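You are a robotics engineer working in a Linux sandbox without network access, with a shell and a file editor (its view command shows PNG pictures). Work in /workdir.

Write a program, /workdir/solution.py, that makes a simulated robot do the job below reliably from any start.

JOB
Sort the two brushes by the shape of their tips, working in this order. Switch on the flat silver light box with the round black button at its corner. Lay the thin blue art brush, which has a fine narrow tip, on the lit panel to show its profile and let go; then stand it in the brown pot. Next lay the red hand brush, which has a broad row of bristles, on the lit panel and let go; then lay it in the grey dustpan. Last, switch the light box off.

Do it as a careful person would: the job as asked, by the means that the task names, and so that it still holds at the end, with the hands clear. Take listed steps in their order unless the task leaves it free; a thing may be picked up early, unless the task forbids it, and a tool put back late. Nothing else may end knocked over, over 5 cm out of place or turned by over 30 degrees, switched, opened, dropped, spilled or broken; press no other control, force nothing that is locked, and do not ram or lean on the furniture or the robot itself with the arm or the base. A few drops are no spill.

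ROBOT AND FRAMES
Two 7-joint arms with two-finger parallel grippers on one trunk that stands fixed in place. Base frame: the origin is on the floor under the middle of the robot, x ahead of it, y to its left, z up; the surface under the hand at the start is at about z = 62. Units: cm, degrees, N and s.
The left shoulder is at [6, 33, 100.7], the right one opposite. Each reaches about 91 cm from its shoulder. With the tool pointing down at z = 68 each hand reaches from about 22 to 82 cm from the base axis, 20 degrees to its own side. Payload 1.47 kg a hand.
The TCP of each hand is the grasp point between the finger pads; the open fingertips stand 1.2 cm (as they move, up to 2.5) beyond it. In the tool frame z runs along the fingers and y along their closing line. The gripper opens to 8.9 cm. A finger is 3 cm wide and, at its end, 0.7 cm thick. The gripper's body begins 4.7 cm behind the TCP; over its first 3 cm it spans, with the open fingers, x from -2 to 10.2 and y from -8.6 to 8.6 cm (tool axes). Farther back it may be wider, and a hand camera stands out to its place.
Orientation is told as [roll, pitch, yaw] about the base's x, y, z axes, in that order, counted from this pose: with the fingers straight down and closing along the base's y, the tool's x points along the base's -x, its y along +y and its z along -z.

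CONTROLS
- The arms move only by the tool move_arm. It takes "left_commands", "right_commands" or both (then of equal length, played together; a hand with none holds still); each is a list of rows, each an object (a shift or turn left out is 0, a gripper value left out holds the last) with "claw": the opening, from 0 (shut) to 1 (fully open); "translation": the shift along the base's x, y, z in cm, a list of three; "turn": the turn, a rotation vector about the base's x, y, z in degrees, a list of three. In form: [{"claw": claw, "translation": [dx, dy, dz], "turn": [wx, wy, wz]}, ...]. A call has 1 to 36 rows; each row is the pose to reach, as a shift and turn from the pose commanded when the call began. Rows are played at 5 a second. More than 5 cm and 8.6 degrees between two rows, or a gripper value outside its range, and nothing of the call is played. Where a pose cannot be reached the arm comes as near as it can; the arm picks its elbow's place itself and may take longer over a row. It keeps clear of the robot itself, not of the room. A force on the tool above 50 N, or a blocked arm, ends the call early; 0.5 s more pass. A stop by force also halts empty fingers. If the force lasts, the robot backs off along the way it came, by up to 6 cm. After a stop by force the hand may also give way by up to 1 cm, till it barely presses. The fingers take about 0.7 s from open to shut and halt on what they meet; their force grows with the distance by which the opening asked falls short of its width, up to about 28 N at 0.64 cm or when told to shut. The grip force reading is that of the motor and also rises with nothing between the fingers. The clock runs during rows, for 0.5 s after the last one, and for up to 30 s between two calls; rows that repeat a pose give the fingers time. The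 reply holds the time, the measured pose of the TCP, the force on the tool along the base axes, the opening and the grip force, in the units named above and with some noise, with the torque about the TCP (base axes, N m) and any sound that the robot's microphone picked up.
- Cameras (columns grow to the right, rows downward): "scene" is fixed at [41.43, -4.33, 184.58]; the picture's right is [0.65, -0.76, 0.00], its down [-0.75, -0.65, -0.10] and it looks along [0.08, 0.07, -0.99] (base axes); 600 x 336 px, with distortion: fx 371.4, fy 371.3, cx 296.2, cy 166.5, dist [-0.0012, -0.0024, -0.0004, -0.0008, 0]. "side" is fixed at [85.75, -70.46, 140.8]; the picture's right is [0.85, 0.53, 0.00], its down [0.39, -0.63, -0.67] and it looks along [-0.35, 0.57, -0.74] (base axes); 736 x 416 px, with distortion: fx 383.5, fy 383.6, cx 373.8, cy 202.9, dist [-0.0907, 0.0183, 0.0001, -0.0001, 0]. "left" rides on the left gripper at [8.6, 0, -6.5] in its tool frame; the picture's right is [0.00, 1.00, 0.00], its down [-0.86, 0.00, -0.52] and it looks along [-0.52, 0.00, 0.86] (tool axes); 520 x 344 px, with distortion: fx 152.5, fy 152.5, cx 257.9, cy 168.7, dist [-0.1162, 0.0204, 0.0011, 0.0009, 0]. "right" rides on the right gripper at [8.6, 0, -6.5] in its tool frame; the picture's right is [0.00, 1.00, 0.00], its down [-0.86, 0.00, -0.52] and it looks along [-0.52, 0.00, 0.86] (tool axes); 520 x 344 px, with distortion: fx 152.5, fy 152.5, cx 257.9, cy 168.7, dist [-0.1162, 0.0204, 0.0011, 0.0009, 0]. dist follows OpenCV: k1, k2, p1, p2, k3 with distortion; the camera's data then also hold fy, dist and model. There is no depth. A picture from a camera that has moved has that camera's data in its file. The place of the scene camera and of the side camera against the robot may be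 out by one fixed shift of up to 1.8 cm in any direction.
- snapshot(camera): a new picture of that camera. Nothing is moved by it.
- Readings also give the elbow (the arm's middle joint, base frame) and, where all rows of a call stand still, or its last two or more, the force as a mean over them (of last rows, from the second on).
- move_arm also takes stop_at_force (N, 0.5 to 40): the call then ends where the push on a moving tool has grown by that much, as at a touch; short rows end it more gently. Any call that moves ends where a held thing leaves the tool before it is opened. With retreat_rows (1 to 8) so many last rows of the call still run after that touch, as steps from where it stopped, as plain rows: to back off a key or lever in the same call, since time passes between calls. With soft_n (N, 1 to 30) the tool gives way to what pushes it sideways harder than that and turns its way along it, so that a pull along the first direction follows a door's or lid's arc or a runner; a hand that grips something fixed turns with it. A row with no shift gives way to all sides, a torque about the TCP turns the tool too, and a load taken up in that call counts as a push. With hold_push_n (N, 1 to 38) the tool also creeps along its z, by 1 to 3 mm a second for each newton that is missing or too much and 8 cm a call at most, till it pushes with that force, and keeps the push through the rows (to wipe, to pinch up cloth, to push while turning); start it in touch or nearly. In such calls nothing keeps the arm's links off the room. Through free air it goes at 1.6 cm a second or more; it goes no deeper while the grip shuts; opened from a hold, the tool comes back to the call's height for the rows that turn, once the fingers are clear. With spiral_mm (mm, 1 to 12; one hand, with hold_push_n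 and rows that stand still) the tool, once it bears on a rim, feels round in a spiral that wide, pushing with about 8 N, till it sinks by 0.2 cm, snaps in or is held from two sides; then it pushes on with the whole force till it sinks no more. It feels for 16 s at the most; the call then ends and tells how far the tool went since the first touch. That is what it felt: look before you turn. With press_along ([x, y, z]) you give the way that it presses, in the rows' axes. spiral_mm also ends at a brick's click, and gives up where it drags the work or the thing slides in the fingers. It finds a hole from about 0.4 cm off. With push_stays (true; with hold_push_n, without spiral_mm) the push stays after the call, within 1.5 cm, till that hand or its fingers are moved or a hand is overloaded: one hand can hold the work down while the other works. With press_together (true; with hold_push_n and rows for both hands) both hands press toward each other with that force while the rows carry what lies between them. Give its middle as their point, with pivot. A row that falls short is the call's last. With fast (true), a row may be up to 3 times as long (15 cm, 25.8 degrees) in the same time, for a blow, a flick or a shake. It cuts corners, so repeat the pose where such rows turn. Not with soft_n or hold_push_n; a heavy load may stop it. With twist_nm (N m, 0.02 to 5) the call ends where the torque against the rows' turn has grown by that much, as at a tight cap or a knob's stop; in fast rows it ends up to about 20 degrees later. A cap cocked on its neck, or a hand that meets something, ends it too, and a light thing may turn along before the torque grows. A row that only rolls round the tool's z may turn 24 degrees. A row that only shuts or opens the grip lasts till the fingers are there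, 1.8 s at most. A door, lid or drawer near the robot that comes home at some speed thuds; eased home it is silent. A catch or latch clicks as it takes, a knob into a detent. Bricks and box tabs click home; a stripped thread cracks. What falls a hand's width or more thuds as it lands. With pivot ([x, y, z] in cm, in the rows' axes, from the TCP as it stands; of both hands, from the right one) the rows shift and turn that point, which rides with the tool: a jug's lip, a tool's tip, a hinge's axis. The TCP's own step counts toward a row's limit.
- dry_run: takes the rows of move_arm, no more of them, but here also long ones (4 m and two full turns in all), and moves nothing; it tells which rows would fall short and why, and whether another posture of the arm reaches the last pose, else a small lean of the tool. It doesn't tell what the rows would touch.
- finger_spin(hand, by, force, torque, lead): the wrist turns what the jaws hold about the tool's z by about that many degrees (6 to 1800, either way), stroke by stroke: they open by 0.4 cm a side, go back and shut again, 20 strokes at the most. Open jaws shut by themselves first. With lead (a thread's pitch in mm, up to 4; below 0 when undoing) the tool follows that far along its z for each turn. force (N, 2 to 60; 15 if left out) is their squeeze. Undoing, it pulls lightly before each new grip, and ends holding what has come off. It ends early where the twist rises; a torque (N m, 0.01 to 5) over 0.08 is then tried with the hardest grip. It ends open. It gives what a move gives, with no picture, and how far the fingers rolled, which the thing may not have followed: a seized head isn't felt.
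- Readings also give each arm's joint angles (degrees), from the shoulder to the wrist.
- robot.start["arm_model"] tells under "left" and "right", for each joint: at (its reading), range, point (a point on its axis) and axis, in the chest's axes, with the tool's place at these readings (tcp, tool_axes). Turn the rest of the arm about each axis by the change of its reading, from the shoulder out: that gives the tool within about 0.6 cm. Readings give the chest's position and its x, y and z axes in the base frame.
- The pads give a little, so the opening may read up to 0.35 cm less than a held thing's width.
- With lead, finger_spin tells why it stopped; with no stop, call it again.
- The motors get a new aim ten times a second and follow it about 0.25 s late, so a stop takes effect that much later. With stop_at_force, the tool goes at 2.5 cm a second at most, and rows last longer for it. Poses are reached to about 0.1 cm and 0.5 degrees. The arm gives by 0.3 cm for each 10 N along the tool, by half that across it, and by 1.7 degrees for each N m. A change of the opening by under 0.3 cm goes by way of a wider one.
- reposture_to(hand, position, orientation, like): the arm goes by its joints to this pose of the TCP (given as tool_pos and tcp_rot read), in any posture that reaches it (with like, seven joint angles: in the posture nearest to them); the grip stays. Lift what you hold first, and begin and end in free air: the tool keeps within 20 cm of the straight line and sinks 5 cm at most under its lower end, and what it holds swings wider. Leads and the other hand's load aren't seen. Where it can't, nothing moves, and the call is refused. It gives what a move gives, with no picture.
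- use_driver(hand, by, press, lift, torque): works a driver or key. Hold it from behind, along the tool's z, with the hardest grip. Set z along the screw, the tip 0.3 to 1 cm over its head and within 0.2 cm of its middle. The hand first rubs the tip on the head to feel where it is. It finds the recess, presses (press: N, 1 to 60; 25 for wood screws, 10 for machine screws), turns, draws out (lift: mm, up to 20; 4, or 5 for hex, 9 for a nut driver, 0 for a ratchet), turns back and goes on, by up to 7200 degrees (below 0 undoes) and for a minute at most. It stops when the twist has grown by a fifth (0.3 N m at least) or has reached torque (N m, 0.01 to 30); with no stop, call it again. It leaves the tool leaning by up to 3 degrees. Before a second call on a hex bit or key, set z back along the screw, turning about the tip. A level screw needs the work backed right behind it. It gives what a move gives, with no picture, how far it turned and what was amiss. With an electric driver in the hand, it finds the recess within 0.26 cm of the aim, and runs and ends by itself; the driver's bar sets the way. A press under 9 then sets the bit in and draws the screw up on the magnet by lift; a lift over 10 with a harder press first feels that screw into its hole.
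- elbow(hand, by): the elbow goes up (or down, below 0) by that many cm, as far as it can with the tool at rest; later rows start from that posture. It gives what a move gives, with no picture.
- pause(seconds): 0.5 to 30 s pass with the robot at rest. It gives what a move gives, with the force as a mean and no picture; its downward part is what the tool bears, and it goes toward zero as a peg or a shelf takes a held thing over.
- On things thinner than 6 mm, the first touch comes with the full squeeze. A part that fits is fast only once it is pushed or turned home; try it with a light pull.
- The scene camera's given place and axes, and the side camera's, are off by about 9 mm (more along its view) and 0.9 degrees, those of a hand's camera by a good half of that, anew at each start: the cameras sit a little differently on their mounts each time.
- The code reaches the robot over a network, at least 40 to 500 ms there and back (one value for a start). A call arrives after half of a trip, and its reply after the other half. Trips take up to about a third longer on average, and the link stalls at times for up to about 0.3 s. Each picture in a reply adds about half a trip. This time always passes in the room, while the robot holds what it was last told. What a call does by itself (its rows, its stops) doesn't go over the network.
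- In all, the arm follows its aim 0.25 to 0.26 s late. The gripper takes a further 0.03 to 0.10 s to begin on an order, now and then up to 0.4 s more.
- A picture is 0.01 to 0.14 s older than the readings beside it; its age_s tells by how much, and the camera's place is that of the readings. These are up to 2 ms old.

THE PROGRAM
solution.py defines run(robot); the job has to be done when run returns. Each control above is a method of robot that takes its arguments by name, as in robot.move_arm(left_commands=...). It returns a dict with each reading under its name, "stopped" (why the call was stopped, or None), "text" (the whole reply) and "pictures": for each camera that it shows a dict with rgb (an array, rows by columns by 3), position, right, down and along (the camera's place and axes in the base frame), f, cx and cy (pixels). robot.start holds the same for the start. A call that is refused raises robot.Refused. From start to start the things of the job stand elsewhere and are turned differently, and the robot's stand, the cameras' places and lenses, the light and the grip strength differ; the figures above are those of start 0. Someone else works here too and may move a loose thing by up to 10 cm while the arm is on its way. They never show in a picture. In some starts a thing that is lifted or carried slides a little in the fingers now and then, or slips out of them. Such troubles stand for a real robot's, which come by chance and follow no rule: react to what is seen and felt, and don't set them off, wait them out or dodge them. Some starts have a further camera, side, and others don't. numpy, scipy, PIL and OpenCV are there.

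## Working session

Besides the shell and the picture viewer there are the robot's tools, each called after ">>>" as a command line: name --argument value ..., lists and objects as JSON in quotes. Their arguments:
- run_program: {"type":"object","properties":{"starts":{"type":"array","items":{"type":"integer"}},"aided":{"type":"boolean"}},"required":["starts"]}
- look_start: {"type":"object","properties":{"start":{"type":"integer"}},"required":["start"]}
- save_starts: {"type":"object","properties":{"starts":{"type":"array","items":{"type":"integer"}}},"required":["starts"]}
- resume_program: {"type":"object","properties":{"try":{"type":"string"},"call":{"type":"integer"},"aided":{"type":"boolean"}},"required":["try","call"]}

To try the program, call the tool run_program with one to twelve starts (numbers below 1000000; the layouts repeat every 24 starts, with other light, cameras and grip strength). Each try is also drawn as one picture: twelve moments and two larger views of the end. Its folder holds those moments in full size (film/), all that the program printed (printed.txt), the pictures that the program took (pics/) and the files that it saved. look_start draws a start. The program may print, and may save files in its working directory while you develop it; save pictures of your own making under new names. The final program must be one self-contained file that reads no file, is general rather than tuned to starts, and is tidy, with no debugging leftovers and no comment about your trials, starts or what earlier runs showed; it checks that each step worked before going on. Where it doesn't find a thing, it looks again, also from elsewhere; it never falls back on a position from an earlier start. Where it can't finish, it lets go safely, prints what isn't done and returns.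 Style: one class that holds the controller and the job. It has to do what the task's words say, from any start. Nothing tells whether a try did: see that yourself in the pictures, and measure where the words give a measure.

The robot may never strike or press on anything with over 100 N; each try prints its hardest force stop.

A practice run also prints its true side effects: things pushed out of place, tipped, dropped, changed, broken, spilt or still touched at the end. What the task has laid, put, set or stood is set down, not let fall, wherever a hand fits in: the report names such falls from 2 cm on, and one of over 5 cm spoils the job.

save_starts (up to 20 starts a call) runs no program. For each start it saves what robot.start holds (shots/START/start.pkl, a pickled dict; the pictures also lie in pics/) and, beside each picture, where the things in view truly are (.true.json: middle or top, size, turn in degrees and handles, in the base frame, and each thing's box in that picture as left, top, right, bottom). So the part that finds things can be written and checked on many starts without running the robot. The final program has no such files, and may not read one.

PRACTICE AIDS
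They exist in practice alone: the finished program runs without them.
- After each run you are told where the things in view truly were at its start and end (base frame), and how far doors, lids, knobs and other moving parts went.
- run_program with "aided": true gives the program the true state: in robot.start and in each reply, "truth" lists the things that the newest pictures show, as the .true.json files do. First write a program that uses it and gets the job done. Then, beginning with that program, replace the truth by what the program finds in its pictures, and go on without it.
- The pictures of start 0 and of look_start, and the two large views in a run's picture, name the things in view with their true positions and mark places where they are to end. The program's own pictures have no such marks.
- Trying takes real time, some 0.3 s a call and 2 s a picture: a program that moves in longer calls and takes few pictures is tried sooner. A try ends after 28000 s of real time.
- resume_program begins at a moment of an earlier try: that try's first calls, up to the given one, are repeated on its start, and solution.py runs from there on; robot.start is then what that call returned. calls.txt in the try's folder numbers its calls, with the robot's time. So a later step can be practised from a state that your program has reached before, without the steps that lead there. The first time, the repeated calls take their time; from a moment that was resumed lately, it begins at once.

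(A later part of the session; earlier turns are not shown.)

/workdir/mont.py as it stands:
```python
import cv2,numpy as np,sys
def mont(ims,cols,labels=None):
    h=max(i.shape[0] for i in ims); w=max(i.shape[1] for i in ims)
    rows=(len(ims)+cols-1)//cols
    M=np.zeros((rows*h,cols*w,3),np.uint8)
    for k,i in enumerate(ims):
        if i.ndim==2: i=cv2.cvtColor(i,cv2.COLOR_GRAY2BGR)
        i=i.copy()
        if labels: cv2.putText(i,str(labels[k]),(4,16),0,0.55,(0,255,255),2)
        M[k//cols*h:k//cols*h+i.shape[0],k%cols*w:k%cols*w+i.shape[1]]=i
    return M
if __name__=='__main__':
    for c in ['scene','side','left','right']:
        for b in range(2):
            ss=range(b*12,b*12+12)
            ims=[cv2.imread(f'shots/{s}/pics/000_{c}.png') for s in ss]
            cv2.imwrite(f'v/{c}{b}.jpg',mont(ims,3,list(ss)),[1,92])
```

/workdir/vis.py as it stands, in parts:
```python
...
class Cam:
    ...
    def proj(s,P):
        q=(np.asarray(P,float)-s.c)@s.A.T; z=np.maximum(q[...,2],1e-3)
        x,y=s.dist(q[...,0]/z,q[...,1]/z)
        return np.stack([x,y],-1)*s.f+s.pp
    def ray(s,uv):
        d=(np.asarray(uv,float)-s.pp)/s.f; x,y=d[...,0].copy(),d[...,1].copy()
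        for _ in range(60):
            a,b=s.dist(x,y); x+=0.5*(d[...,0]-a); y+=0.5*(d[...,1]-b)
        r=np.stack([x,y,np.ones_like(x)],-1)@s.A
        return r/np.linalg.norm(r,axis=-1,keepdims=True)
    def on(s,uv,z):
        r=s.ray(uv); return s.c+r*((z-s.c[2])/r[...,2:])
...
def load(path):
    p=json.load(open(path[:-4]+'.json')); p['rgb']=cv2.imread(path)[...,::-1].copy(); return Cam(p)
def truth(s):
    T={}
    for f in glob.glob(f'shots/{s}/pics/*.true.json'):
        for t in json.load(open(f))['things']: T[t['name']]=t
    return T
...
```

View /workdir/v/a.jpg

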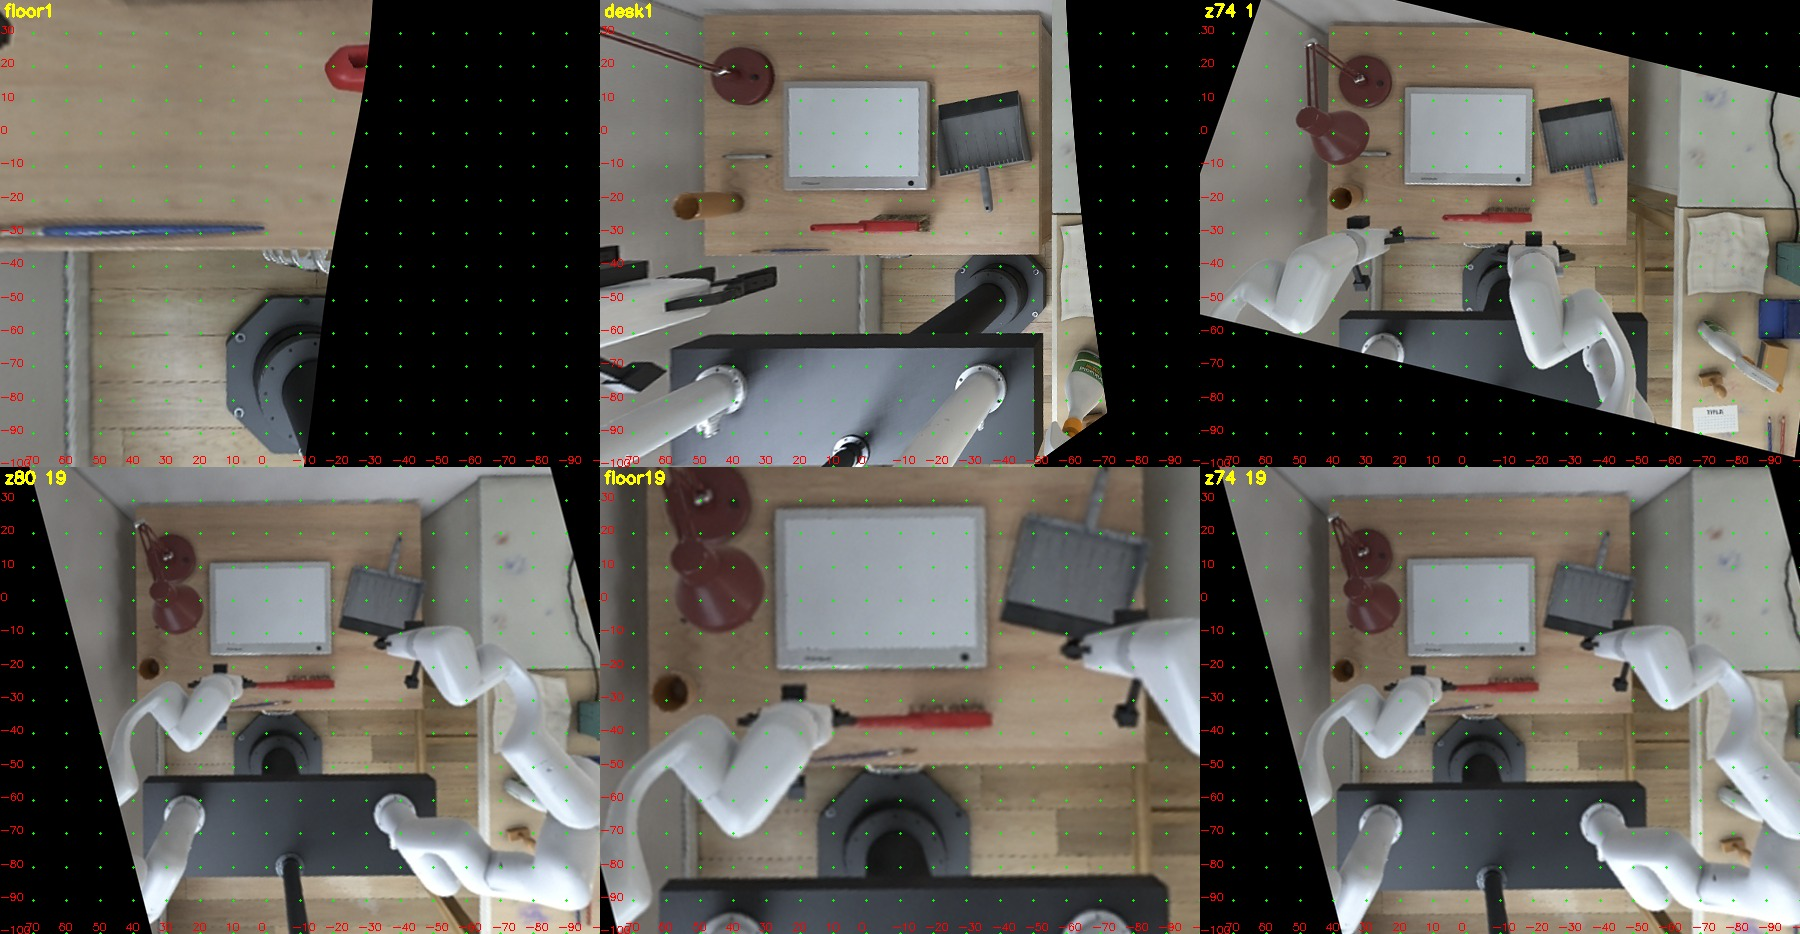

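View /workdir/v/b.jpg

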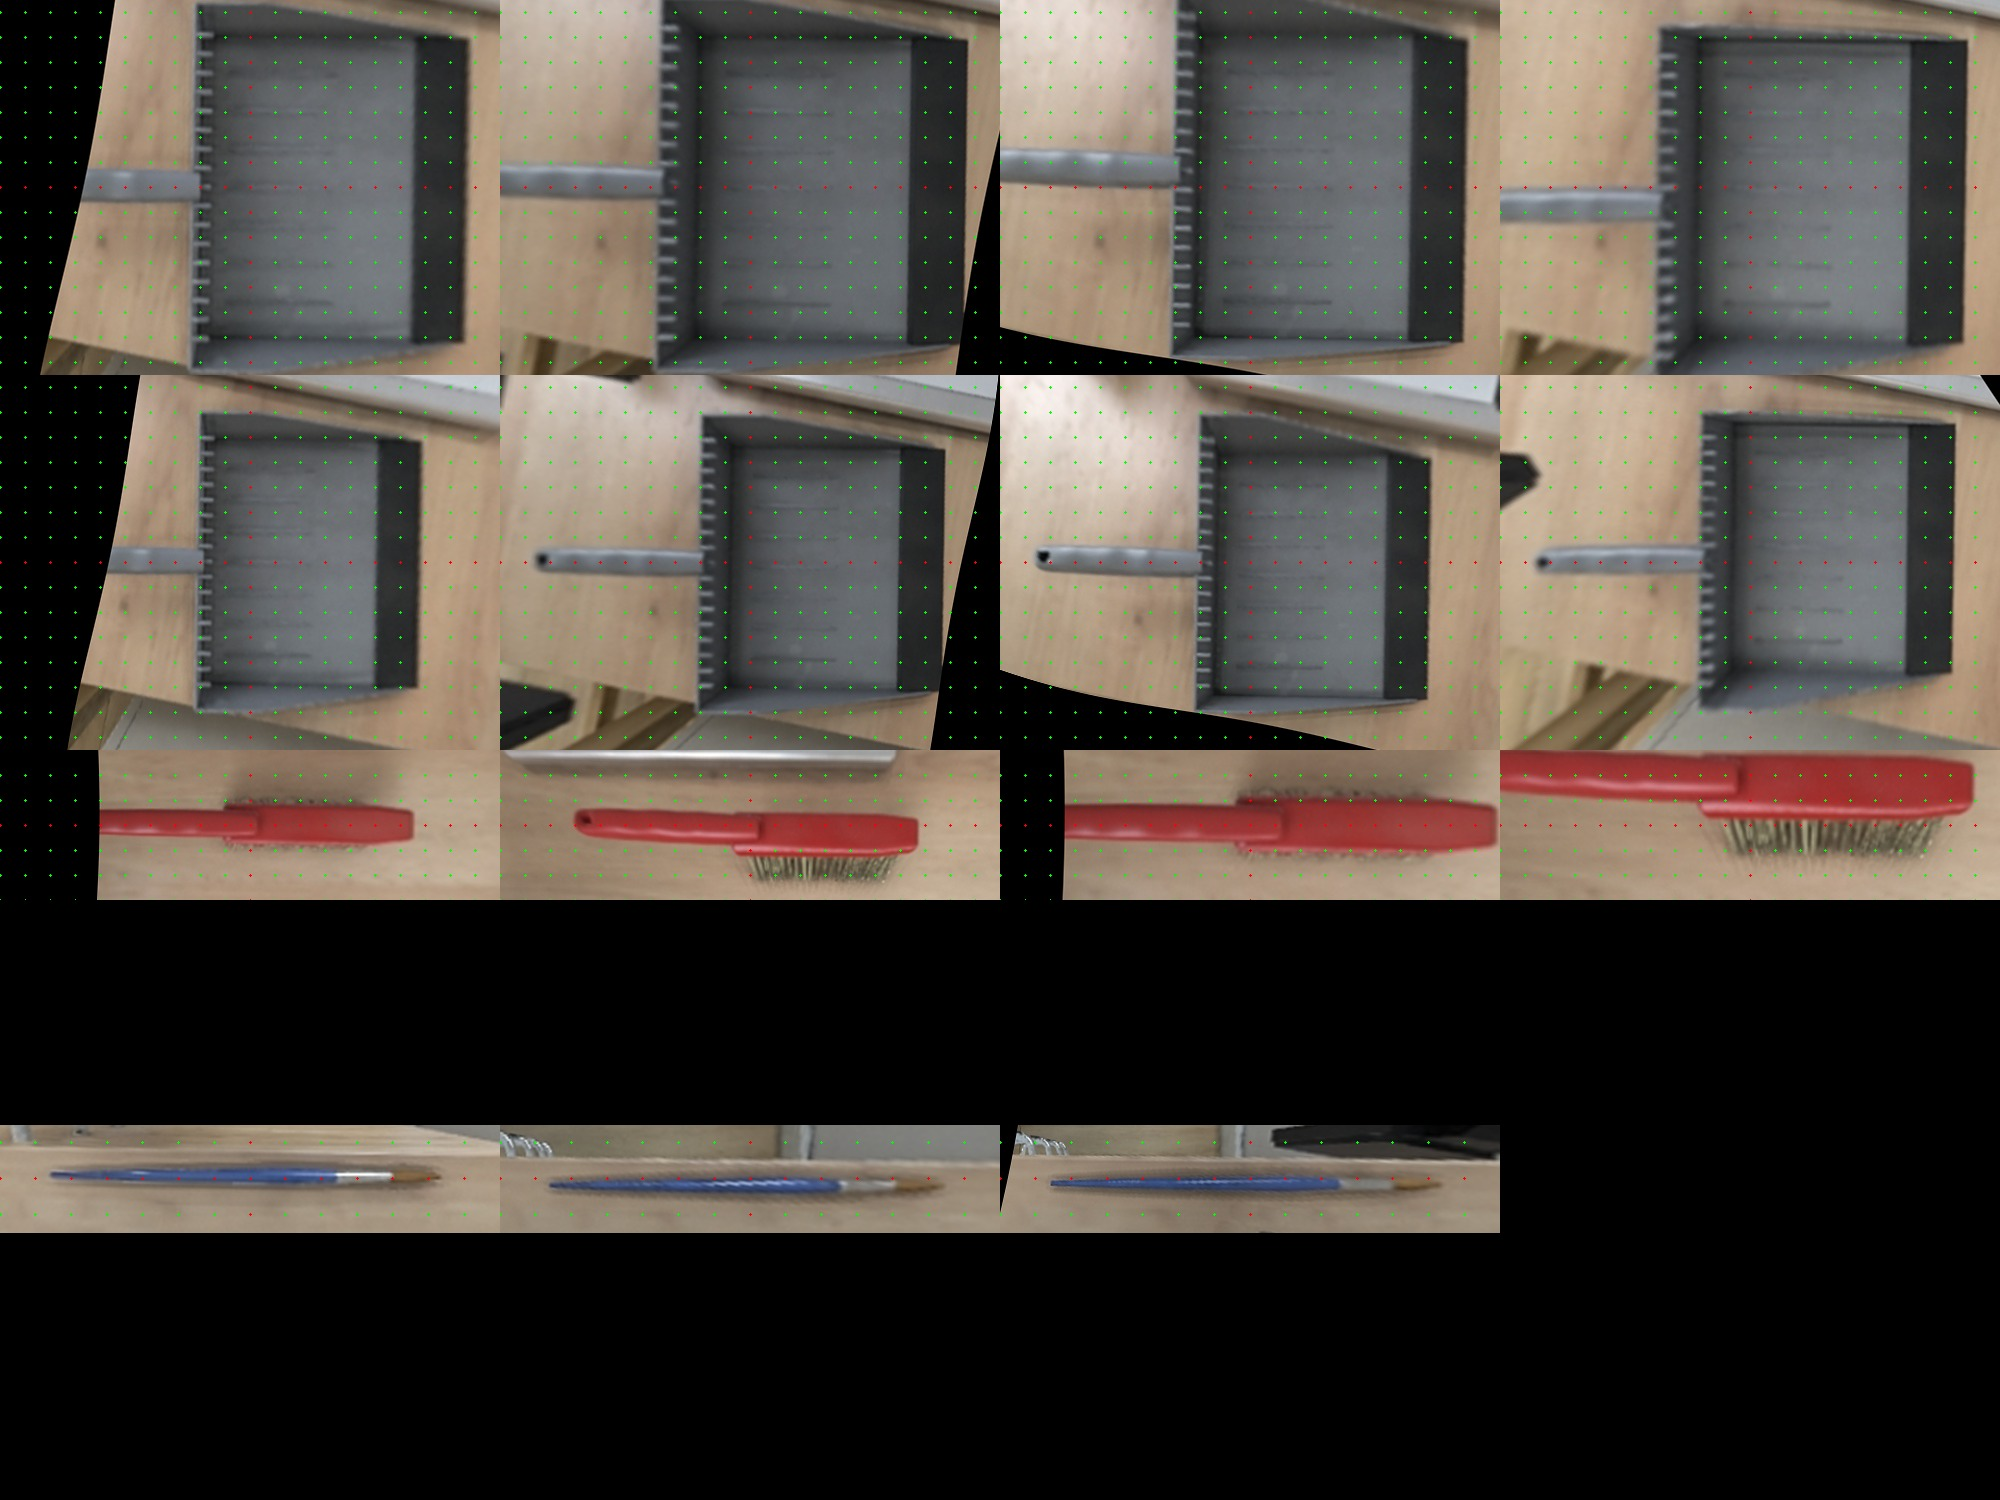

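```bash
cd /workdir && cat > kin.py <<'E'
import pickle,numpy as np,re
from scipy.spatial.transform import Rotation as Rot
R0=np.diag([-1.,1,-1])
def rod(a,t):
    K=np.array([[0,-a[2],a[1]],[a[2],0,-a[0]],[-a[1],a[0],0]]); return np.eye(3)+np.sin(t)*K+(1-np.cos(t))*K@K
class Arm:
    def __init__(s,st,h):
        m=st['arm_model'][h]; c=np.array(st['chest position'])
        s.at=np.array(m['at']); s.P=np.array(m['point'])+c; s.A=np.array(m['axis']); s.A/=np.linalg.norm(s.A,axis=1)[:,None]
        s.tcp=np.array(m['tcp'])+c; s.R=np.array(m['tool_axes']).T; s.lim=np.array(m['range'])
    def fk(s,q):
        R=np.eye(3);t=np.zeros(3);P=[];A=[]
        for i in range(7):
            P.append(R@s.P[i]+t);A.append(R@s.A[i])
            r=rod(s.A[i],np.radians(q[i]-s.at[i])); t=t+R@(s.P[i]-r@s.P[i]); R=R@r
        return R@s.tcp+t,R@s.R,np.array(P),np.array(A)
    def step(s,q,p,R,W=np.ones(7),lam=1e-3,n=4):
        for _ in range(n):
            a,B,P,A=s.fk(q)
            J=np.vstack([np.cross(A,a-P).T/100,A.T*0.3]); e=np.r_[(p-a)/100,Rot.from_matrix(R@B.T).as_rotvec()*0.3]
            Jw=J*W
            q=q+np.degrees(W*(Jw.T@np.linalg.solve(Jw@Jw.T+lam**2*np.eye(6),e)))
        return q
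def parse(f):
    out=[]
    for l in open(f):
        m=re.match(r'go (\w+) .*-> (\[.*?\]) (\[.*?\]) F.* q (\[.*?\]) el (\[.*?\])',l)
        if m: out.append((m[1],)+tuple(np.array(eval(m[i])) for i in (2,3,4,5)))
    return out
if __name__=='__main__':
    np.set_printoptions(precision=1,suppress=True,linewidth=200)
    for run,s in (('runs/003_start0',0),('runs/004_start1',1)):
        st=pickle.load(open(f'shots/{s}/start.pkl','rb')); arms={h:Arm(st,h) for h in('left','right')}; Q={h:arms[h].at for h in arms}
        for h,p,e,q,el in parse(run+'/printed.txt'):
            a=arms[h]; p1,R1,P,_=a.fk(q); p0,Ra,_,_=a.fk(Q[h]); w=Rot.from_matrix(R1@Ra.T).as_rotvec()
            x=Q[h].copy()
            for k in np.linspace(0,1,60)[1:]: x=a.step(x,p0+(p1-p0)*k,Rot.from_rotvec(w*k).as_matrix()@Ra,n=2)
            print(h,'fkerr',p1-p,'q',q,'pred-q',x-q,'el',P[3]-el)
            Q[h]=q
E
python3 kin.py
```

```text
right fkerr [-0.1 -0.  -0. ] q [  47.5   31.8  -19.1  111.6   15.8   39.3 -161.3] pred-q [ 1.1  0.2 -1.2 -0.1  1.   0.2 -0.7] el [-0.   0.   0.1]
right fkerr [-0.  -0.1 -0. ] q [  45.6   40.   -16.5  110.6   20.3   32.1 -164.5] pred-q [-0.7 -0.1  0.7  0.1 -0.8 -0.2  0.6] el [ 0.2 -0.2  0. ]
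right fkerr [ 0. -0. -0.] q [  40.9   44.3  -11.2  109.4   17.2   27.7 -162.5] pred-q [ 3.3  0.6 -3.3 -0.3  4.7  0.8 -3.2] el [ 0.2  0.1 -0.1]
right fkerr [ 0.  -0.1 -0. ] q [  42.7   31.4  -13.9  111.9   11.7   38.3 -158.4] pred-q [ 1.5  0.2 -1.6 -0.1  1.3  0.2 -0.9] el [-0.1  0.1 -0.1]
right fkerr [-0.  -0.1 -0.1] q [   3.4   47.6    1.1   69.5   -0.9   63.1 -175.4] pred-q [  7.4   0.5 -11.7  -0.1   9.7   0.4  -4.8] el [ 0.1  0.1 -0.1]
right fkerr [ 0.1 -0.   0.1] q [   3.1   28.2    2.6  109.6   -1.9   42.  -173.2] pred-q [ 1.1 -0.  -1.2  0.   0.9 -0.  -0.6] el [ 0.   0.1 -0.2]
right fkerr [ 0.  0. -0.] q [  7.5  46.9 -14.5  79.2  13.1  55.7 -99.8] pred-q [ 0.2  0.  -0.3 -0.   0.3  0.  -0.2] el [-0.1  0.   0.1]
right fkerr [-0.   0.  -0.1] q [ 31.1  41.9 -33.4  91.   26.3  55.3 -11.1] pred-q [-0.9 -0.4  1.2  0.1 -1.  -0.3  0.6] el [ 0.2 -0.2 -0.1]
right fkerr [-0.  -0.  -0.1] q [ 36.9  55.  -45.4  75.2  39.9  65.8  77.9] pred-q [ 0.4  0.3 -0.7 -0.1  0.7  0.3 -0.3] el [ 0.1 -0.  -0.3]
right fkerr [ 0.  0. -0.] q [ 24.   44.7 -23.9  74.9  18.3  64.1 -46.9] pred-q [ 0.2  0.1 -0.3 -0.   0.3  0.  -0.1] el [0.  0.3 0.1]
right fkerr [-0. -0.  0.] q [ 50.9  20.2 -12.7 117.5   6.1  42.9 -55.2] pred-q [ 0.4  0.  -0.4 -0.   0.2  0.  -0.1] el [ 0.1 -0.2  0.4]
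right fkerr [ 0. -0.  0.] q [ 50.5  30.4 -11.7 117.9  11.2  32.8 -59.3] pred-q [-1.5 -0.2  1.5  0.  -1.4 -0.1  1. ] el [-0.1 -0.   0.3]
right fkerr [ 0.  -0.1 -0.1] q [  33.7   24.3    5.2  118.9   -4.    37.1 -138.6] pred-q [ 0.5 -0.  -0.5  0.   0.4 -0.  -0.3] el [0.1 0.1 0.2]
right fkerr [ 0.1 -0.1 -0. ] q [ -20.9   91.8   92.2   98.9  -91.6   92.8 -175.3] pred-q [ 41.5 -56.2 -74.6   5.6  75.9 -50.4 -31.1] el [-0.2 -0.1  0. ]
right fkerr [ 0. -0.  0.] q [-82.7  81.8 117.6 127.5 -65.9 106.4 -39.4] pred-q [-0.2 -0.4 -0.1  0.   0.2 -0.4 -0.1] el [ 0.   0.  -0.1]
left fkerr [-0. -0. -0.] q [ 101.4  -24.6 -104.   148.9  -46.3   33.9 -143. ] pred-q [-0.2 -0.3  0.1 -0.1 -0.4  0.2  0.3] el [0.  0.1 0.2]
left fkerr [-0. -0. -0.] q [ 85.5  -7.1 -85.7 158.9 -19.1  22.9 -81.2] pred-q [-0.2  0.2  0.3  0.   0.5 -0.1 -0.4] el [-0.   0.  -0.1]
left fkerr [-0. -0. -0.] q [ 141.7  -24.2 -150.6  152.2  -62.    13.   -48.8] pred-q [-0.8 -0.2  0.7 -0.1 -0.6  0.3  0.4] el [-0.1 -0.2  0.1]
left fkerr [-0. -0. -0.] q [ 140.8  -24.2 -149.3  152.1  -60.4   14.   -50.4] pred-q [ 0.1  0.  -0.1  0.   0.1 -0.  -0.1] el [-0.1  0.1 -0.1]
left fkerr [-0. -0. -0.] q [ 57.8 -33.3 -54.7 153.6 -34.3  52.4 -68.6] pred-q [-2.3  1.6  2.2  0.2  2.1 -1.1 -1.7] el [-0.4 -0.1  0.1]
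left fkerr [-0.1  0.  -0. ] q [ 106.6  -27.1 -115.3  125.8  -34.2   47.5  -85.6] pred-q [ 0.1  0.1 -0.2  0.   0.2 -0.1 -0.1] el [-0.1 -0.1  0. ]
```

>>> save_starts --starts '[24,25,26,27,28,29,30,31,32,33,34,35,36,37,38,39,40,41,42,43]'

```text
shots/24: start.pkl, pics/000_scene.true.json, pics/000_right.true.json, pics/000_left.true.json, pics/000_side.true.json
shots/25: start.pkl, pics/000_scene.true.json, pics/000_right.true.json, pics/000_left.true.json, pics/000_side.true.json
shots/26: start.pkl, pics/000_scene.true.json, pics/000_right.true.json, pics/000_left.true.json, pics/000_side.true.json
shots/27: start.pkl, pics/000_scene.true.json, pics/000_right.true.json, pics/000_left.true.json, pics/000_side.true.json
shots/28: start.pkl, pics/000_scene.true.json, pics/000_right.true.json, pics/000_left.true.json, pics/000_side.true.json
shots/29: start.pkl, pics/000_scene.true.json, pics/000_right.true.json, pics/000_left.true.json, pics/000_side.true.json
shots/30: start.pkl, pics/000_scene.true.json, pics/000_right.true.json, pics/000_left.true.json, pics/000_side.true.json
shots/31: start.pkl, pics/000_scene.true.json, pics/000_right.true.json, pics/000_left.true.json, pics/000_side.true.json
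shots/32: start.pkl, pics/000_scene.true.json, pics/000_right.true.json, pics/000_left.true.json, pics/000_side.true.json
shots/33: start.pkl, pics/000_scene.true.json, pics/000_right.true.json, pics/000_left.true.json, pics/000_side.true.json
shots/34: start.pkl, pics/000_scene.true.json, pics/000_right.true.json, pics/000_left.true.json, pics/000_side.true.json
shots/35: start.pkl, pics/000_scene.true.json, pics/000_right.true.json, pics/000_left.true.json, pics/000_side.true.json
shots/36: start.pkl, pics/000_scene.true.json, pics/000_right.true.json, pics/000_left.true.json, pics/000_side.true.json
shots/37: start.pkl, pics/000_scene.true.json, pics/000_right.true.json, pics/000_left.true.json, pics/000_side.true.json
shots/38: start.pkl, pics/000_scene.true.json, pics/000_right.true.json, pics/000_left.true.json, pics/000_side.true.json
shots/39: start.pkl, pics/000_scene.true.json, pics/000_right.true.json, pics/000_left.true.json, pics/000_side.true.json
shots/40: start.pkl, pics/000_scene.true.json, pics/000_right.true.json, pics/000_left.true.json, pics/000_side.true.json
shots/41: start.pkl, pics/000_scene.true.json, pics/000_right.true.json, pics/000_left.true.json, pics/000_side.true.json
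shots/42: start.pkl, pics/000_scene.true.json, pics/000_right.true.json, pics/000_left.true.json, pics/000_side.true.json
shots/43: start.pkl, pics/000_scene.true.json, pics/000_right.true.json, pics/000_left.true.json, pics/000_side.true.json
```

>>> save_starts --starts '[44,45,46,47,48,49,50,51,52,53,54,55,56,57,58,59,60,61,62,63]'

```text
shots/44: start.pkl, pics/000_scene.true.json, pics/000_right.true.json, pics/000_left.true.json, pics/000_side.true.json
shots/45: start.pkl, pics/000_scene.true.json, pics/000_right.true.json, pics/000_left.true.json, pics/000_side.true.json
shots/46: start.pkl, pics/000_scene.true.json, pics/000_right.true.json, pics/000_left.true.json, pics/000_side.true.json
shots/47: start.pkl, pics/000_scene.true.json, pics/000_right.true.json, pics/000_left.true.json, pics/000_side.true.json
shots/48: start.pkl, pics/000_scene.true.json, pics/000_right.true.json, pics/000_left.true.json, pics/000_side.true.json
shots/49: start.pkl, pics/000_scene.true.json, pics/000_right.true.json, pics/000_left.true.json, pics/000_side.true.json
shots/50: start.pkl, pics/000_scene.true.json, pics/000_right.true.json, pics/000_left.true.json, pics/000_side.true.json
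shots/51: start.pkl, pics/000_scene.true.json, pics/000_right.true.json, pics/000_left.true.json, pics/000_side.true.json
shots/52: start.pkl, pics/000_scene.true.json, pics/000_right.true.json, pics/000_left.true.json, pics/000_side.true.json
shots/53: start.pkl, pics/000_scene.true.json, pics/000_right.true.json, pics/000_left.true.json, pics/000_side.true.json
shots/54: start.pkl, pics/000_scene.true.json, pics/000_right.true.json, pics/000_left.true.json, pics/000_side.true.json
shots/55: start.pkl, pics/000_scene.true.json, pics/000_right.true.json, pics/000_left.true.json, pics/000_side.true.json
shots/56: start.pkl, pics/000_scene.true.json, pics/000_right.true.json, pics/000_left.true.json, pics/000_side.true.json
shots/57: start.pkl, pics/000_scene.true.json, pics/000_right.true.json, pics/000_left.true.json, pics/000_side.true.json
shots/58: start.pkl, pics/000_scene.true.json, pics/000_right.true.json, pics/000_left.true.json, pics/000_side.true.json
shots/59: start.pkl, pics/000_scene.true.json, pics/000_right.true.json, pics/000_left.true.json, pics/000_side.true.json
shots/60: start.pkl, pics/000_scene.true.json, pics/000_right.true.json, pics/000_left.true.json, pics/000_side.true.json
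shots/61: start.pkl, pics/000_scene.true.json, pics/000_right.true.json, pics/000_left.true.json, pics/000_side.true.json
shots/62: start.pkl, pics/000_scene.true.json, pics/000_right.true.json, pics/000_left.true.json, pics/000_side.true.json
shots/63: start.pkl, pics/000_scene.true.json, pics/000_right.true.json, pics/000_left.true.json, pics/000_side.true.json
```

```bash
cd /workdir && python3 - <<'E'
from vis import *
import os
np.set_printoptions(precision=2,suppress=True,linewidth=220)
def loc(t,pts):
    a=np.radians(t['yaw']); R=np.array([[np.cos(a),-np.sin(a),0],[np.sin(a),np.cos(a),0],[0,0,1]])
    c=t.get('centre',t.get('top')); return np.array(pts,float)@R.T+[c[0],c[1],0]
def col(C,P):
    uv=np.round(C.proj(P)).astype(int); h,w=C.rgb.shape[:2]
    ok=(uv[:,0]>=0)&(uv[:,1]>=0)&(uv[:,0]<w)&(uv[:,1]<h)
    return C.rgb[uv[ok,1],uv[ok,0]].astype(float)
def grid(xs,ys,z): return [(x,y,z) for x in xs for y in ys]
rows={}
nos=[]
for s in range(64):
    T=truth(s); T0=truth(s%24)
    if not os.path.exists(f'shots/{s}/pics/000_side.png'): nos.append(s)
    for n in T:
        if n in T0 and 'centre' in T[n] and np.abs(np.array(T[n]['centre'])-T0[n]['centre']).max()>0.3: print('differs',s,n,T[n]['centre'],T0[n]['centre'])
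    for c in ('scene','left','right'):
        C=load(f'shots/{s}/pics/000_{c}.png'); top=T['light box top']
        w=col(C,loc(top,grid(np.arange(-40,45,2),np.arange(-34,-19,2),62))); w=w[(w[:,0]>1.15*w[:,2])&(w[:,0]<1.5*w[:,1])]
        if len(w)<30: continue
        wood=np.median(w,0)
        def add(k,v):
            if len(v): rows.setdefault(k,[]).append(np.median(v,0)/wood)
        rows.setdefault('woodabs',[]).append(wood)
        add('panel',col(C,loc(top,grid(np.arange(-15,15,2),np.arange(-10,10,2),64.2))))
        add('frame',col(C,loc(top,grid(np.arange(-8,12,2),[-14.7],64.2))))
        add('floor',col(C,np.array(grid(np.arange(15,30,2),np.arange(18,35,2),0.))))
        if 'hand brush' in T: add('red',col(C,loc(T['hand brush'],grid(np.arange(0,12,1),[0],68.5))))
        if 'dustpan' in T:
            add('pan',col(C,loc(T['dustpan'],grid(np.arange(2,11,1),np.arange(-7,7,2),62.3))))
            add('lip',col(C,loc(T['dustpan'],grid([15],np.arange(-7,7,2),62.3))))
        if 'brush water pot' in T: add('pot',col(C,loc(T['brush water pot'],grid(np.arange(-2,2.1,1),np.arange(-2,2.1,1),66))))
        if 'art brush' in T:
            v=col(C,loc(T['art brush'],grid(np.arange(-6,4,.3),np.arange(-3,3,.15),62.5)))
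            if len(v): add('blue',v[np.argsort(v[:,0]/(v[:,2]+1))[:40]])
        add('lampbase',col(C,loc(top,grid(np.arange(-38,-30,2),np.arange(12,20,2),64))))
print('no side',nos)
for k,v in rows.items():
    v=np.array(v); L=np.log(v); f=np.stack([L.mean(1),L[:,0]-L[:,2],L[:,0]-L[:,1],L[:,1]-L[:,2]],1)
    print('%-9s'%k,len(v),*['%s %s'%(n,np.percentile(f[:,i],[3,15,50,85,97])) for i,n in enumerate(['lum','r-b','r-g','g-b'])])
    if k=='woodabs': print(np.percentile(v,[0,50,100],axis=0))
ims=[cv2.resize(cv2.imread(f'shots/{s}/pics/000_left.png')[180:344,120:400],None,fx=3,fy=3,interpolation=cv2.INTER_CUBIC) for s in (3,7)]
ims+=[cv2.resize(cv2.imread(f'runs/004_start1/pics/{s}_left.png')[170:334,120:400],None,fx=3,fy=3,interpolation=cv2.INTER_CUBIC) for s in ('034','040')]
cv2.imwrite('v/a.jpg',mont([(255*(i/255.)**.6).astype(np.uint8) for i in ims],2),[1,92])
E
```

```text
no side []
woodabs   191 lum [4.66 4.73 4.82 4.9  4.97] r-b [0.18 0.22 0.27 0.31 0.37] r-g [0.07 0.1  0.13 0.16 0.19] g-b [0.1  0.12 0.14 0.16 0.18]
[[115.  101.5  87. ]
 [141.  124.  107. ]
 [181.  157.  135. ]]
panel     191 lum [0.24 0.28 0.31 0.34 0.38] r-b [-0.42 -0.41 -0.39 -0.37 -0.35] r-g [-0.21 -0.2  -0.18 -0.17 -0.17] g-b [-0.22 -0.21 -0.21 -0.19 -0.18]
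frame     191 lum [-0.07 -0.01  0.15  0.21  0.26] r-b [-0.38 -0.36 -0.34 -0.32 -0.27] r-g [-0.19 -0.18 -0.16 -0.14 -0.12] g-b [-0.2  -0.19 -0.18 -0.17 -0.14]
floor     191 lum [-0.29 -0.2  -0.12  0.05  0.22] r-b [-0.18 -0.1  -0.05 -0.01  0.04] r-g [-0.1  -0.07 -0.05  0.    0.08] g-b [-0.17 -0.06 -0.01  0.01  0.03]
red       190 lum [-0.76 -0.68 -0.59 -0.45 -0.19] r-b [0.15 0.55 0.74 0.84 0.88] r-g [0.08 0.69 0.88 0.99 1.03] g-b [-0.21 -0.17 -0.14 -0.12 -0.02]
pan       189 lum [-0.32 -0.27 -0.22 -0.19 -0.12] r-b [-0.43 -0.41 -0.4  -0.37 -0.35] r-g [-0.21 -0.2  -0.19 -0.17 -0.16] g-b [-0.23 -0.22 -0.21 -0.2  -0.18]
lip       187 lum [-1.28 -1.21 -1.14 -1.   -0.17] r-b [-0.43 -0.41 -0.37 -0.3  -0.08] r-g [-0.22 -0.21 -0.18 -0.13 -0.03] g-b [-0.24 -0.21 -0.19 -0.16 -0.04]
pot       175 lum [-1.63 -1.45 -0.62 -0.46 -0.34] r-b [0.21 0.35 0.45 0.9  1.05] r-g [0.09 0.15 0.18 0.34 0.39] g-b [0.07 0.2  0.28 0.56 0.68]
blue      190 lum [-0.9  -0.72 -0.6  -0.47 -0.37] r-b [-1.   -0.9  -0.78 -0.64 -0.41] r-g [-0.39 -0.34 -0.27 -0.21 -0.14] g-b [-0.6  -0.56 -0.5  -0.42 -0.29]
lampbase  172 lum [-1.14 -1.06 -0.95 -0.85 -0.78] r-b [-0.32 -0.04  0.21  0.25  0.29] r-g [-0.15  0.14  0.37  0.4   0.43] g-b [-0.19 -0.18 -0.16 -0.14 -0.12]
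```

View /workdir/v/a.jpg

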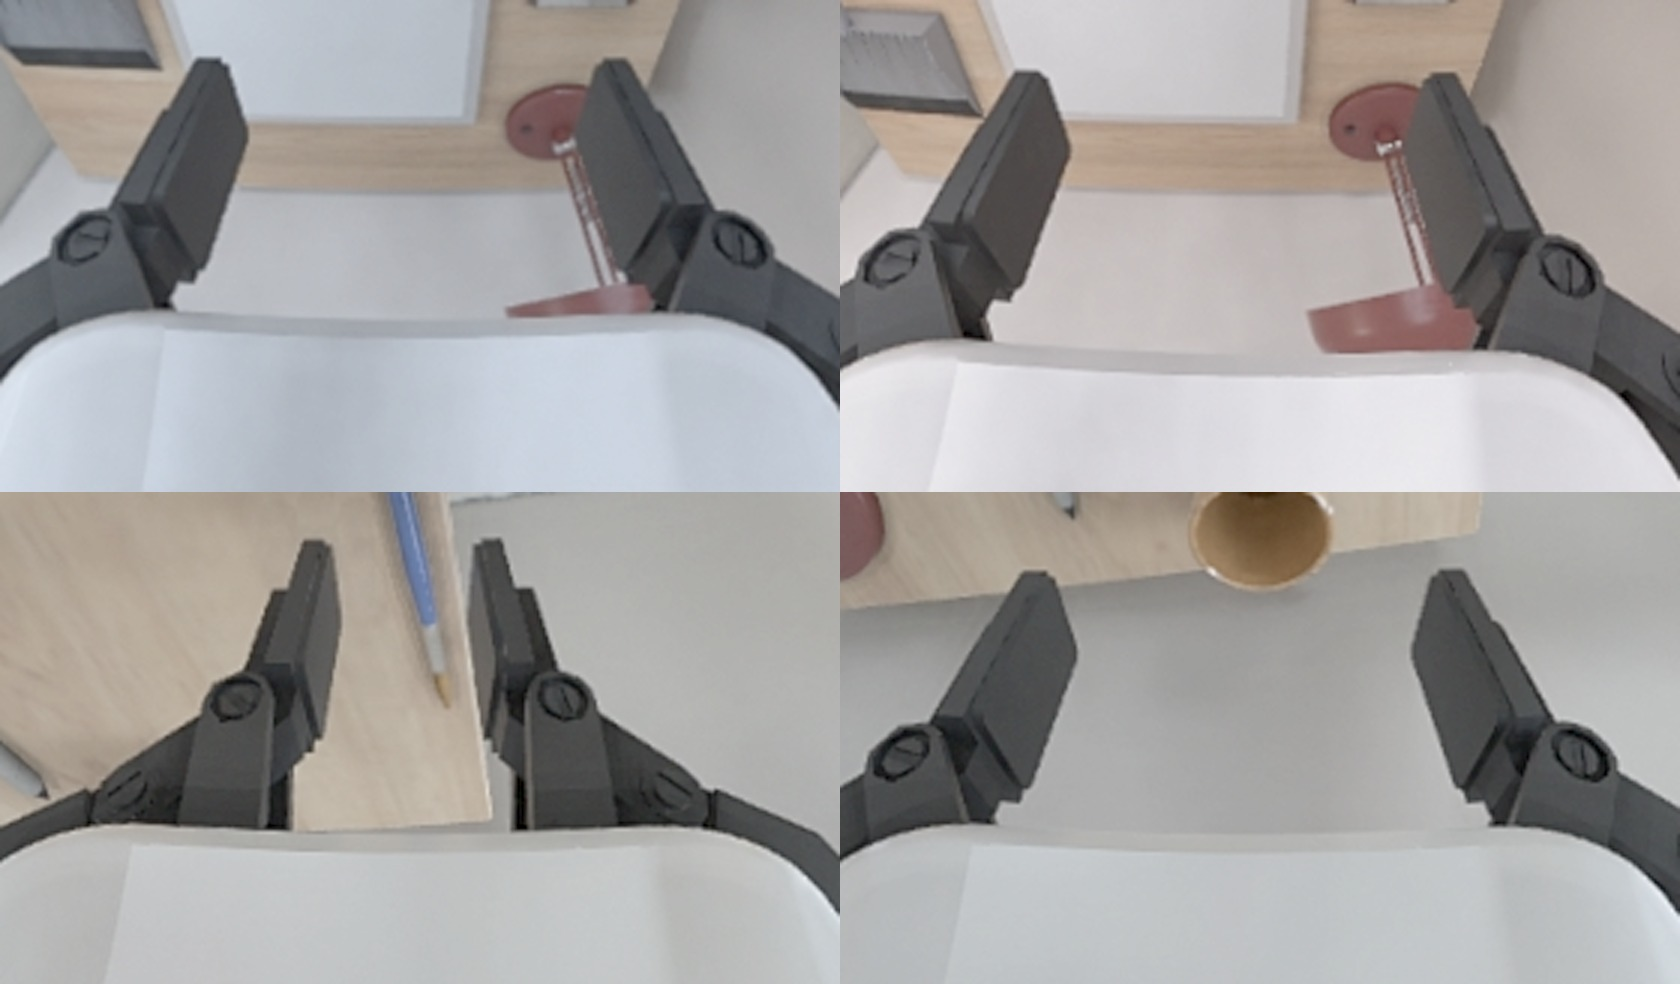

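```bash
cd /workdir && python3 - <<'E'
from vis import *
from scipy.spatial.transform import Rotation as Rot
R0=np.diag([-1.,1,-1])
np.set_printoptions(precision=2,suppress=True,linewidth=220)
def tips(rgb):
    v=rgb.max(2).astype(np.float32)
    body=np.median(v[-12:,220:300])
    m=(v<0.45*body).astype(np.uint8); m[:180]=0
    m=cv2.morphologyEx(m,cv2.MORPH_OPEN,np.ones((3,3)))
    n,l,st,_=cv2.connectedComponentsWithStats(m)
    out=[]
    for x0,x1 in((160,230),(285,355)):
        ids=l[240:270,x0:x1]; k=np.bincount(ids[ids>0]).argmax()
        r,c=np.nonzero(l[:,x0:x1]==k); top=r.min(); sel=r<top+5
        out.append([c[sel].mean()+x0,top])
    return np.array(out)
A=[];S=[]
for s in range(64):
    st=pickle.load(open(f'shots/{s}/start.pkl','rb'))
    for h in('left','right'):
        t=tips(st['pictures'][h]['rgb']); A.append(t.ravel()); S.append((s,h,st))
A=np.array(A); good=(np.abs(A[:,1]-A[:,3])<4)&(A[:,1]>182)
print(good.mean(),A[good].mean(0),A[good].std(0),np.std(A[good,2]-A[good,0]))
m=A[good].mean(0)
st=S[0][2]; C=Cam(st['pictures']['right']); p=np.array(st['right_tool_pos'])
o=(C.c-p)@R0; print('cam',o)
r=C.ray(m.reshape(2,2))@R0
for Y in (4.7,4.8,4.9):
    d=2*Y/(r[1,1]-r[0,1]); print(Y,np.array([8.6,0,-6.5])+d*r)
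P=np.array([[1.5,-4.8,1.2],[1.5,4.8,1.2]])
d=2*4.8/(r[1,1]-r[0,1]); P=(np.array([8.6,0,-6.5])+d*r); P[:,1]=[-4.8,4.8]; P[:,[0,2]]=P[:,[0,2]].mean(0)
E0=[];E1=[];D=[]
for g,a,(s,h,st) in zip(good,A,S):
    if not g: continue
    C=Cam(st['pictures'][h]); R=Rot.from_euler('xyz',st[h+'_tcp_rot'],degrees=True).as_matrix()@R0; W=P@R.T+st[h+'_tool_pos']
    rr=C.ray(a.reshape(2,2)); M=[np.eye(3)-np.outer(x,x) for x in rr]
    c=np.linalg.solve(sum(M),sum(m@w for m,w in zip(M,W))); D.append((c-C.c)@C.A.T)
    T=truth(s); t=T['light box top']; an=np.radians(t['yaw']+90); Rz=np.array([[np.cos(an),-np.sin(an),0],[np.sin(an),np.cos(an),0],[0,0,1]])
    b=np.array(t['top'])+Rz@[-14.9,-16.5,0.2]
    uv=np.round(C.proj(b)).astype(int)
    if not(10<uv[0]<510 and 10<uv[1]<185): continue
    w=cv2.GaussianBlur(C.rgb.max(2).astype(np.float32),(0,0),1)[uv[1]-6:uv[1]+7,uv[0]-6:uv[0]+7]
    k=np.maximum(w.min()+0.4*(np.median(w)-w.min())-w,0); yy,xx=np.mgrid[-6:7,-6:7]; q=uv+[(k*xx).sum()/k.sum(),(k*yy).sum()/k.sum()]
    E0.append(C.on(q,64.4)-b); C.c=c; E1.append(C.on(q,64.4)-b)
print('shift cam frame',np.mean(D,0),np.std(D,0),np.abs(D).max(0))
for E in(E0,E1): print(len(E),np.median(E,0),np.percentile(np.linalg.norm(E,axis=1),[50,75,90]))
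E
```

```text
0.2890625 [185.58 201.22 329.38 201.49] [6.25 4.83 6.52 5.49] 9.095380961846294
cam [ 8.54  0.04 -6.49]
4.7 [[ 1.8  -4.74  0.66]
 [ 1.76  4.66  0.67]]
4.8 [[ 1.65 -4.84  0.81]
 [ 1.62  4.76  0.82]]
4.9 [[ 1.51 -4.94  0.96]
 [ 1.47  4.86  0.98]]
shift cam frame [ 0.03  0.07 -0.07] [0.33 0.34 0.66] [0.79 0.72 1.56]
33 [-0.34 -0.16  0.  ] [0.75 0.97 1.17]
33 [-0.28 -0.12  0.  ] [0.38 0.5  0.65]
```

```bash
cd /workdir && python3 - <<'E'
from vis import *
ims=[]
for s in range(0,10):
  for h in ('left','right'):
    rgb=cv2.imread(f'shots/{s}/pics/000_{h}.png')
    v=rgb.max(2).astype(np.float32); body=np.median(v[-12:,220:300])
    m=(v<0.45*body); im=rgb.copy(); im[m]=im[m]//2+np.array([0,120,0],np.uint8); ims.append(im[170:300,130:390])
    print(s,h,body,np.median(v[230:245,175:190]),end='; ')
cv2.imwrite('v/a.jpg',mont(ims,5),[1,92])
E
```

```text
0 left 239.0 41.0; 0 right 193.0 52.0; 1 left 210.0 35.0; 1 right 255.0 51.0; 2 left 168.0 29.0; 2 right 206.0 38.0; 3 left 182.0 34.0; 3 right 246.0 43.0; 4 left 201.0 35.0; 4 right 210.0 42.0; 5 left 213.0 39.0; 5 right 206.0 41.0; 6 left 204.0 33.0; 6 right 225.0 43.0; 7 left 214.0 36.0; 7 right 255.0 52.0; 8 left 181.0 33.0; 8 right 252.0 43.0; 9 left 154.0 28.0; 9 right 233.0 45.0; 
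```

View /workdir/v/a.jpg

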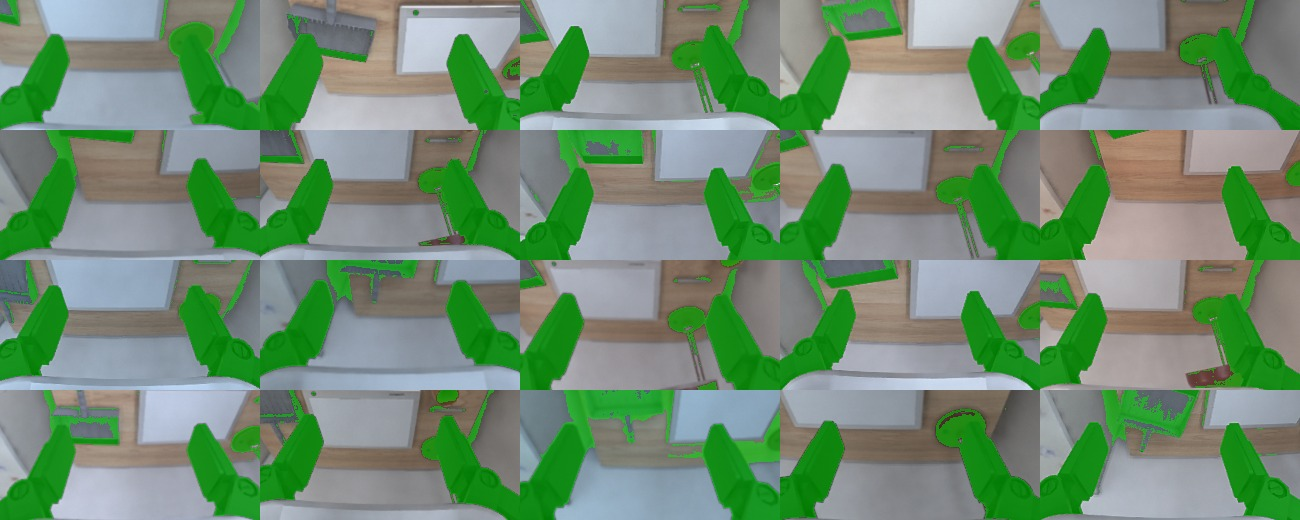

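```bash
cd /workdir && python3 - <<'E'
from vis import *
from scipy.spatial.transform import Rotation as Rot
R0=np.diag([-1.,1,-1])
np.set_printoptions(precision=2,suppress=True,linewidth=220)
def tips(rgb):
    v=rgb.max(2).astype(np.float32)
    dark=np.percentile(v[200:280,140:380],10)
    m=(v<1.55*dark).astype(np.uint8); m[:175]=0
    m=cv2.morphologyEx(m,cv2.MORPH_OPEN,np.ones((3,3)))
    n,l,st,_=cv2.connectedComponentsWithStats(m)
    out=[]
    for x0,x1 in((150,230),(285,365)):
        ids=l[235:265,x0:x1]; k=np.bincount(ids[ids>0]).argmax()
        r,c=np.nonzero(l[:,x0:x1]==k); top=r.min(); sel=r<top+5
        out.append([c[sel].mean()+x0,top])
    return np.array(out)
A=[];S=[]
for s in range(64):
    st=pickle.load(open(f'shots/{s}/start.pkl','rb'))
    for h in('left','right'):
        t=tips(st['pictures'][h]['rgb']); A.append(t.ravel()); S.append((s,h,st))
A=np.array(A); good=(np.abs(A[:,1]-A[:,3])<4)&(A[:,1]>182)
print(good.mean(),A[good].mean(0),A[good].std(0),np.std(A[good,2]-A[good,0]))
m=A[good].mean(0)
st=S[0][2]; C=Cam(st['pictures']['right']); p=np.array(st['right_tool_pos'])
r=C.ray(m.reshape(2,2))@R0
for Y in (4.7,4.8,4.9):
    d=2*Y/(r[1,1]-r[0,1]); print(Y,np.array([8.6,0,-6.5])+d*r)
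d=2*4.8/(r[1,1]-r[0,1]); P=(np.array([8.6,0,-6.5])+d*r); P[:,1]=[-4.8,4.8]; P[:,[0,2]]=P[:,[0,2]].mean(0)
E0=[];E1=[];D=[]
for g,a,(s,h,st) in zip(good,A,S):
    if not g: continue
    C=Cam(st['pictures'][h]); R=Rot.from_euler('xyz',st[h+'_tcp_rot'],degrees=True).as_matrix()@R0; W=P@R.T+st[h+'_tool_pos']
    rr=C.ray(a.reshape(2,2)); M=[np.eye(3)-np.outer(x,x) for x in rr]
    c=np.linalg.solve(sum(M),sum(m@w for m,w in zip(M,W))); D.append((c-C.c)@C.A.T)
    T=truth(s); t=T['light box top']; an=np.radians(t['yaw']+90); Rz=np.array([[np.cos(an),-np.sin(an),0],[np.sin(an),np.cos(an),0],[0,0,1]])
    b=np.array(t['top'])+Rz@[-14.9,-16.5,0.2]
    uv=np.round(C.proj(b)).astype(int)
    if not(10<uv[0]<510 and 10<uv[1]<185): continue
    w=cv2.GaussianBlur(C.rgb.max(2).astype(np.float32),(0,0),1)[uv[1]-6:uv[1]+7,uv[0]-6:uv[0]+7]
    k=np.maximum(w.min()+0.4*(np.median(w)-w.min())-w,0); yy,xx=np.mgrid[-6:7,-6:7]; q=uv+[(k*xx).sum()/k.sum(),(k*yy).sum()/k.sum()]
    E0.append(C.on(q,64.4)-b); C.c=c; E1.append(C.on(q,64.4)-b)
print('shift cam frame',np.mean(D,0),np.std(D,0),np.abs(D).max(0))
for E in(E0,E1): print(len(E),np.median(E,0),np.percentile(np.linalg.norm(E,axis=1),[50,75,90]))
E
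```

```text
0.9453125 [186.4  201.66 328.03 201.69] [6.13 4.52 6.36 4.73] 8.09574177756773
4.7 [[ 1.67 -4.75  0.75]
 [ 1.64  4.65  0.79]]
4.8 [[ 1.52 -4.85  0.91]
 [ 1.49  4.75  0.94]]
4.9 [[ 1.38 -4.95  1.06]
 [ 1.34  4.85  1.1 ]]
shift cam frame [ 0.05  0.07 -0.07] [0.36 0.32 0.62] [1.11 0.89 2.26]
116 [-0.2  -0.12  0.  ] [0.68 0.93 1.19]
116 [-0.17 -0.1   0.  ] [0.38 0.52 0.67]
```

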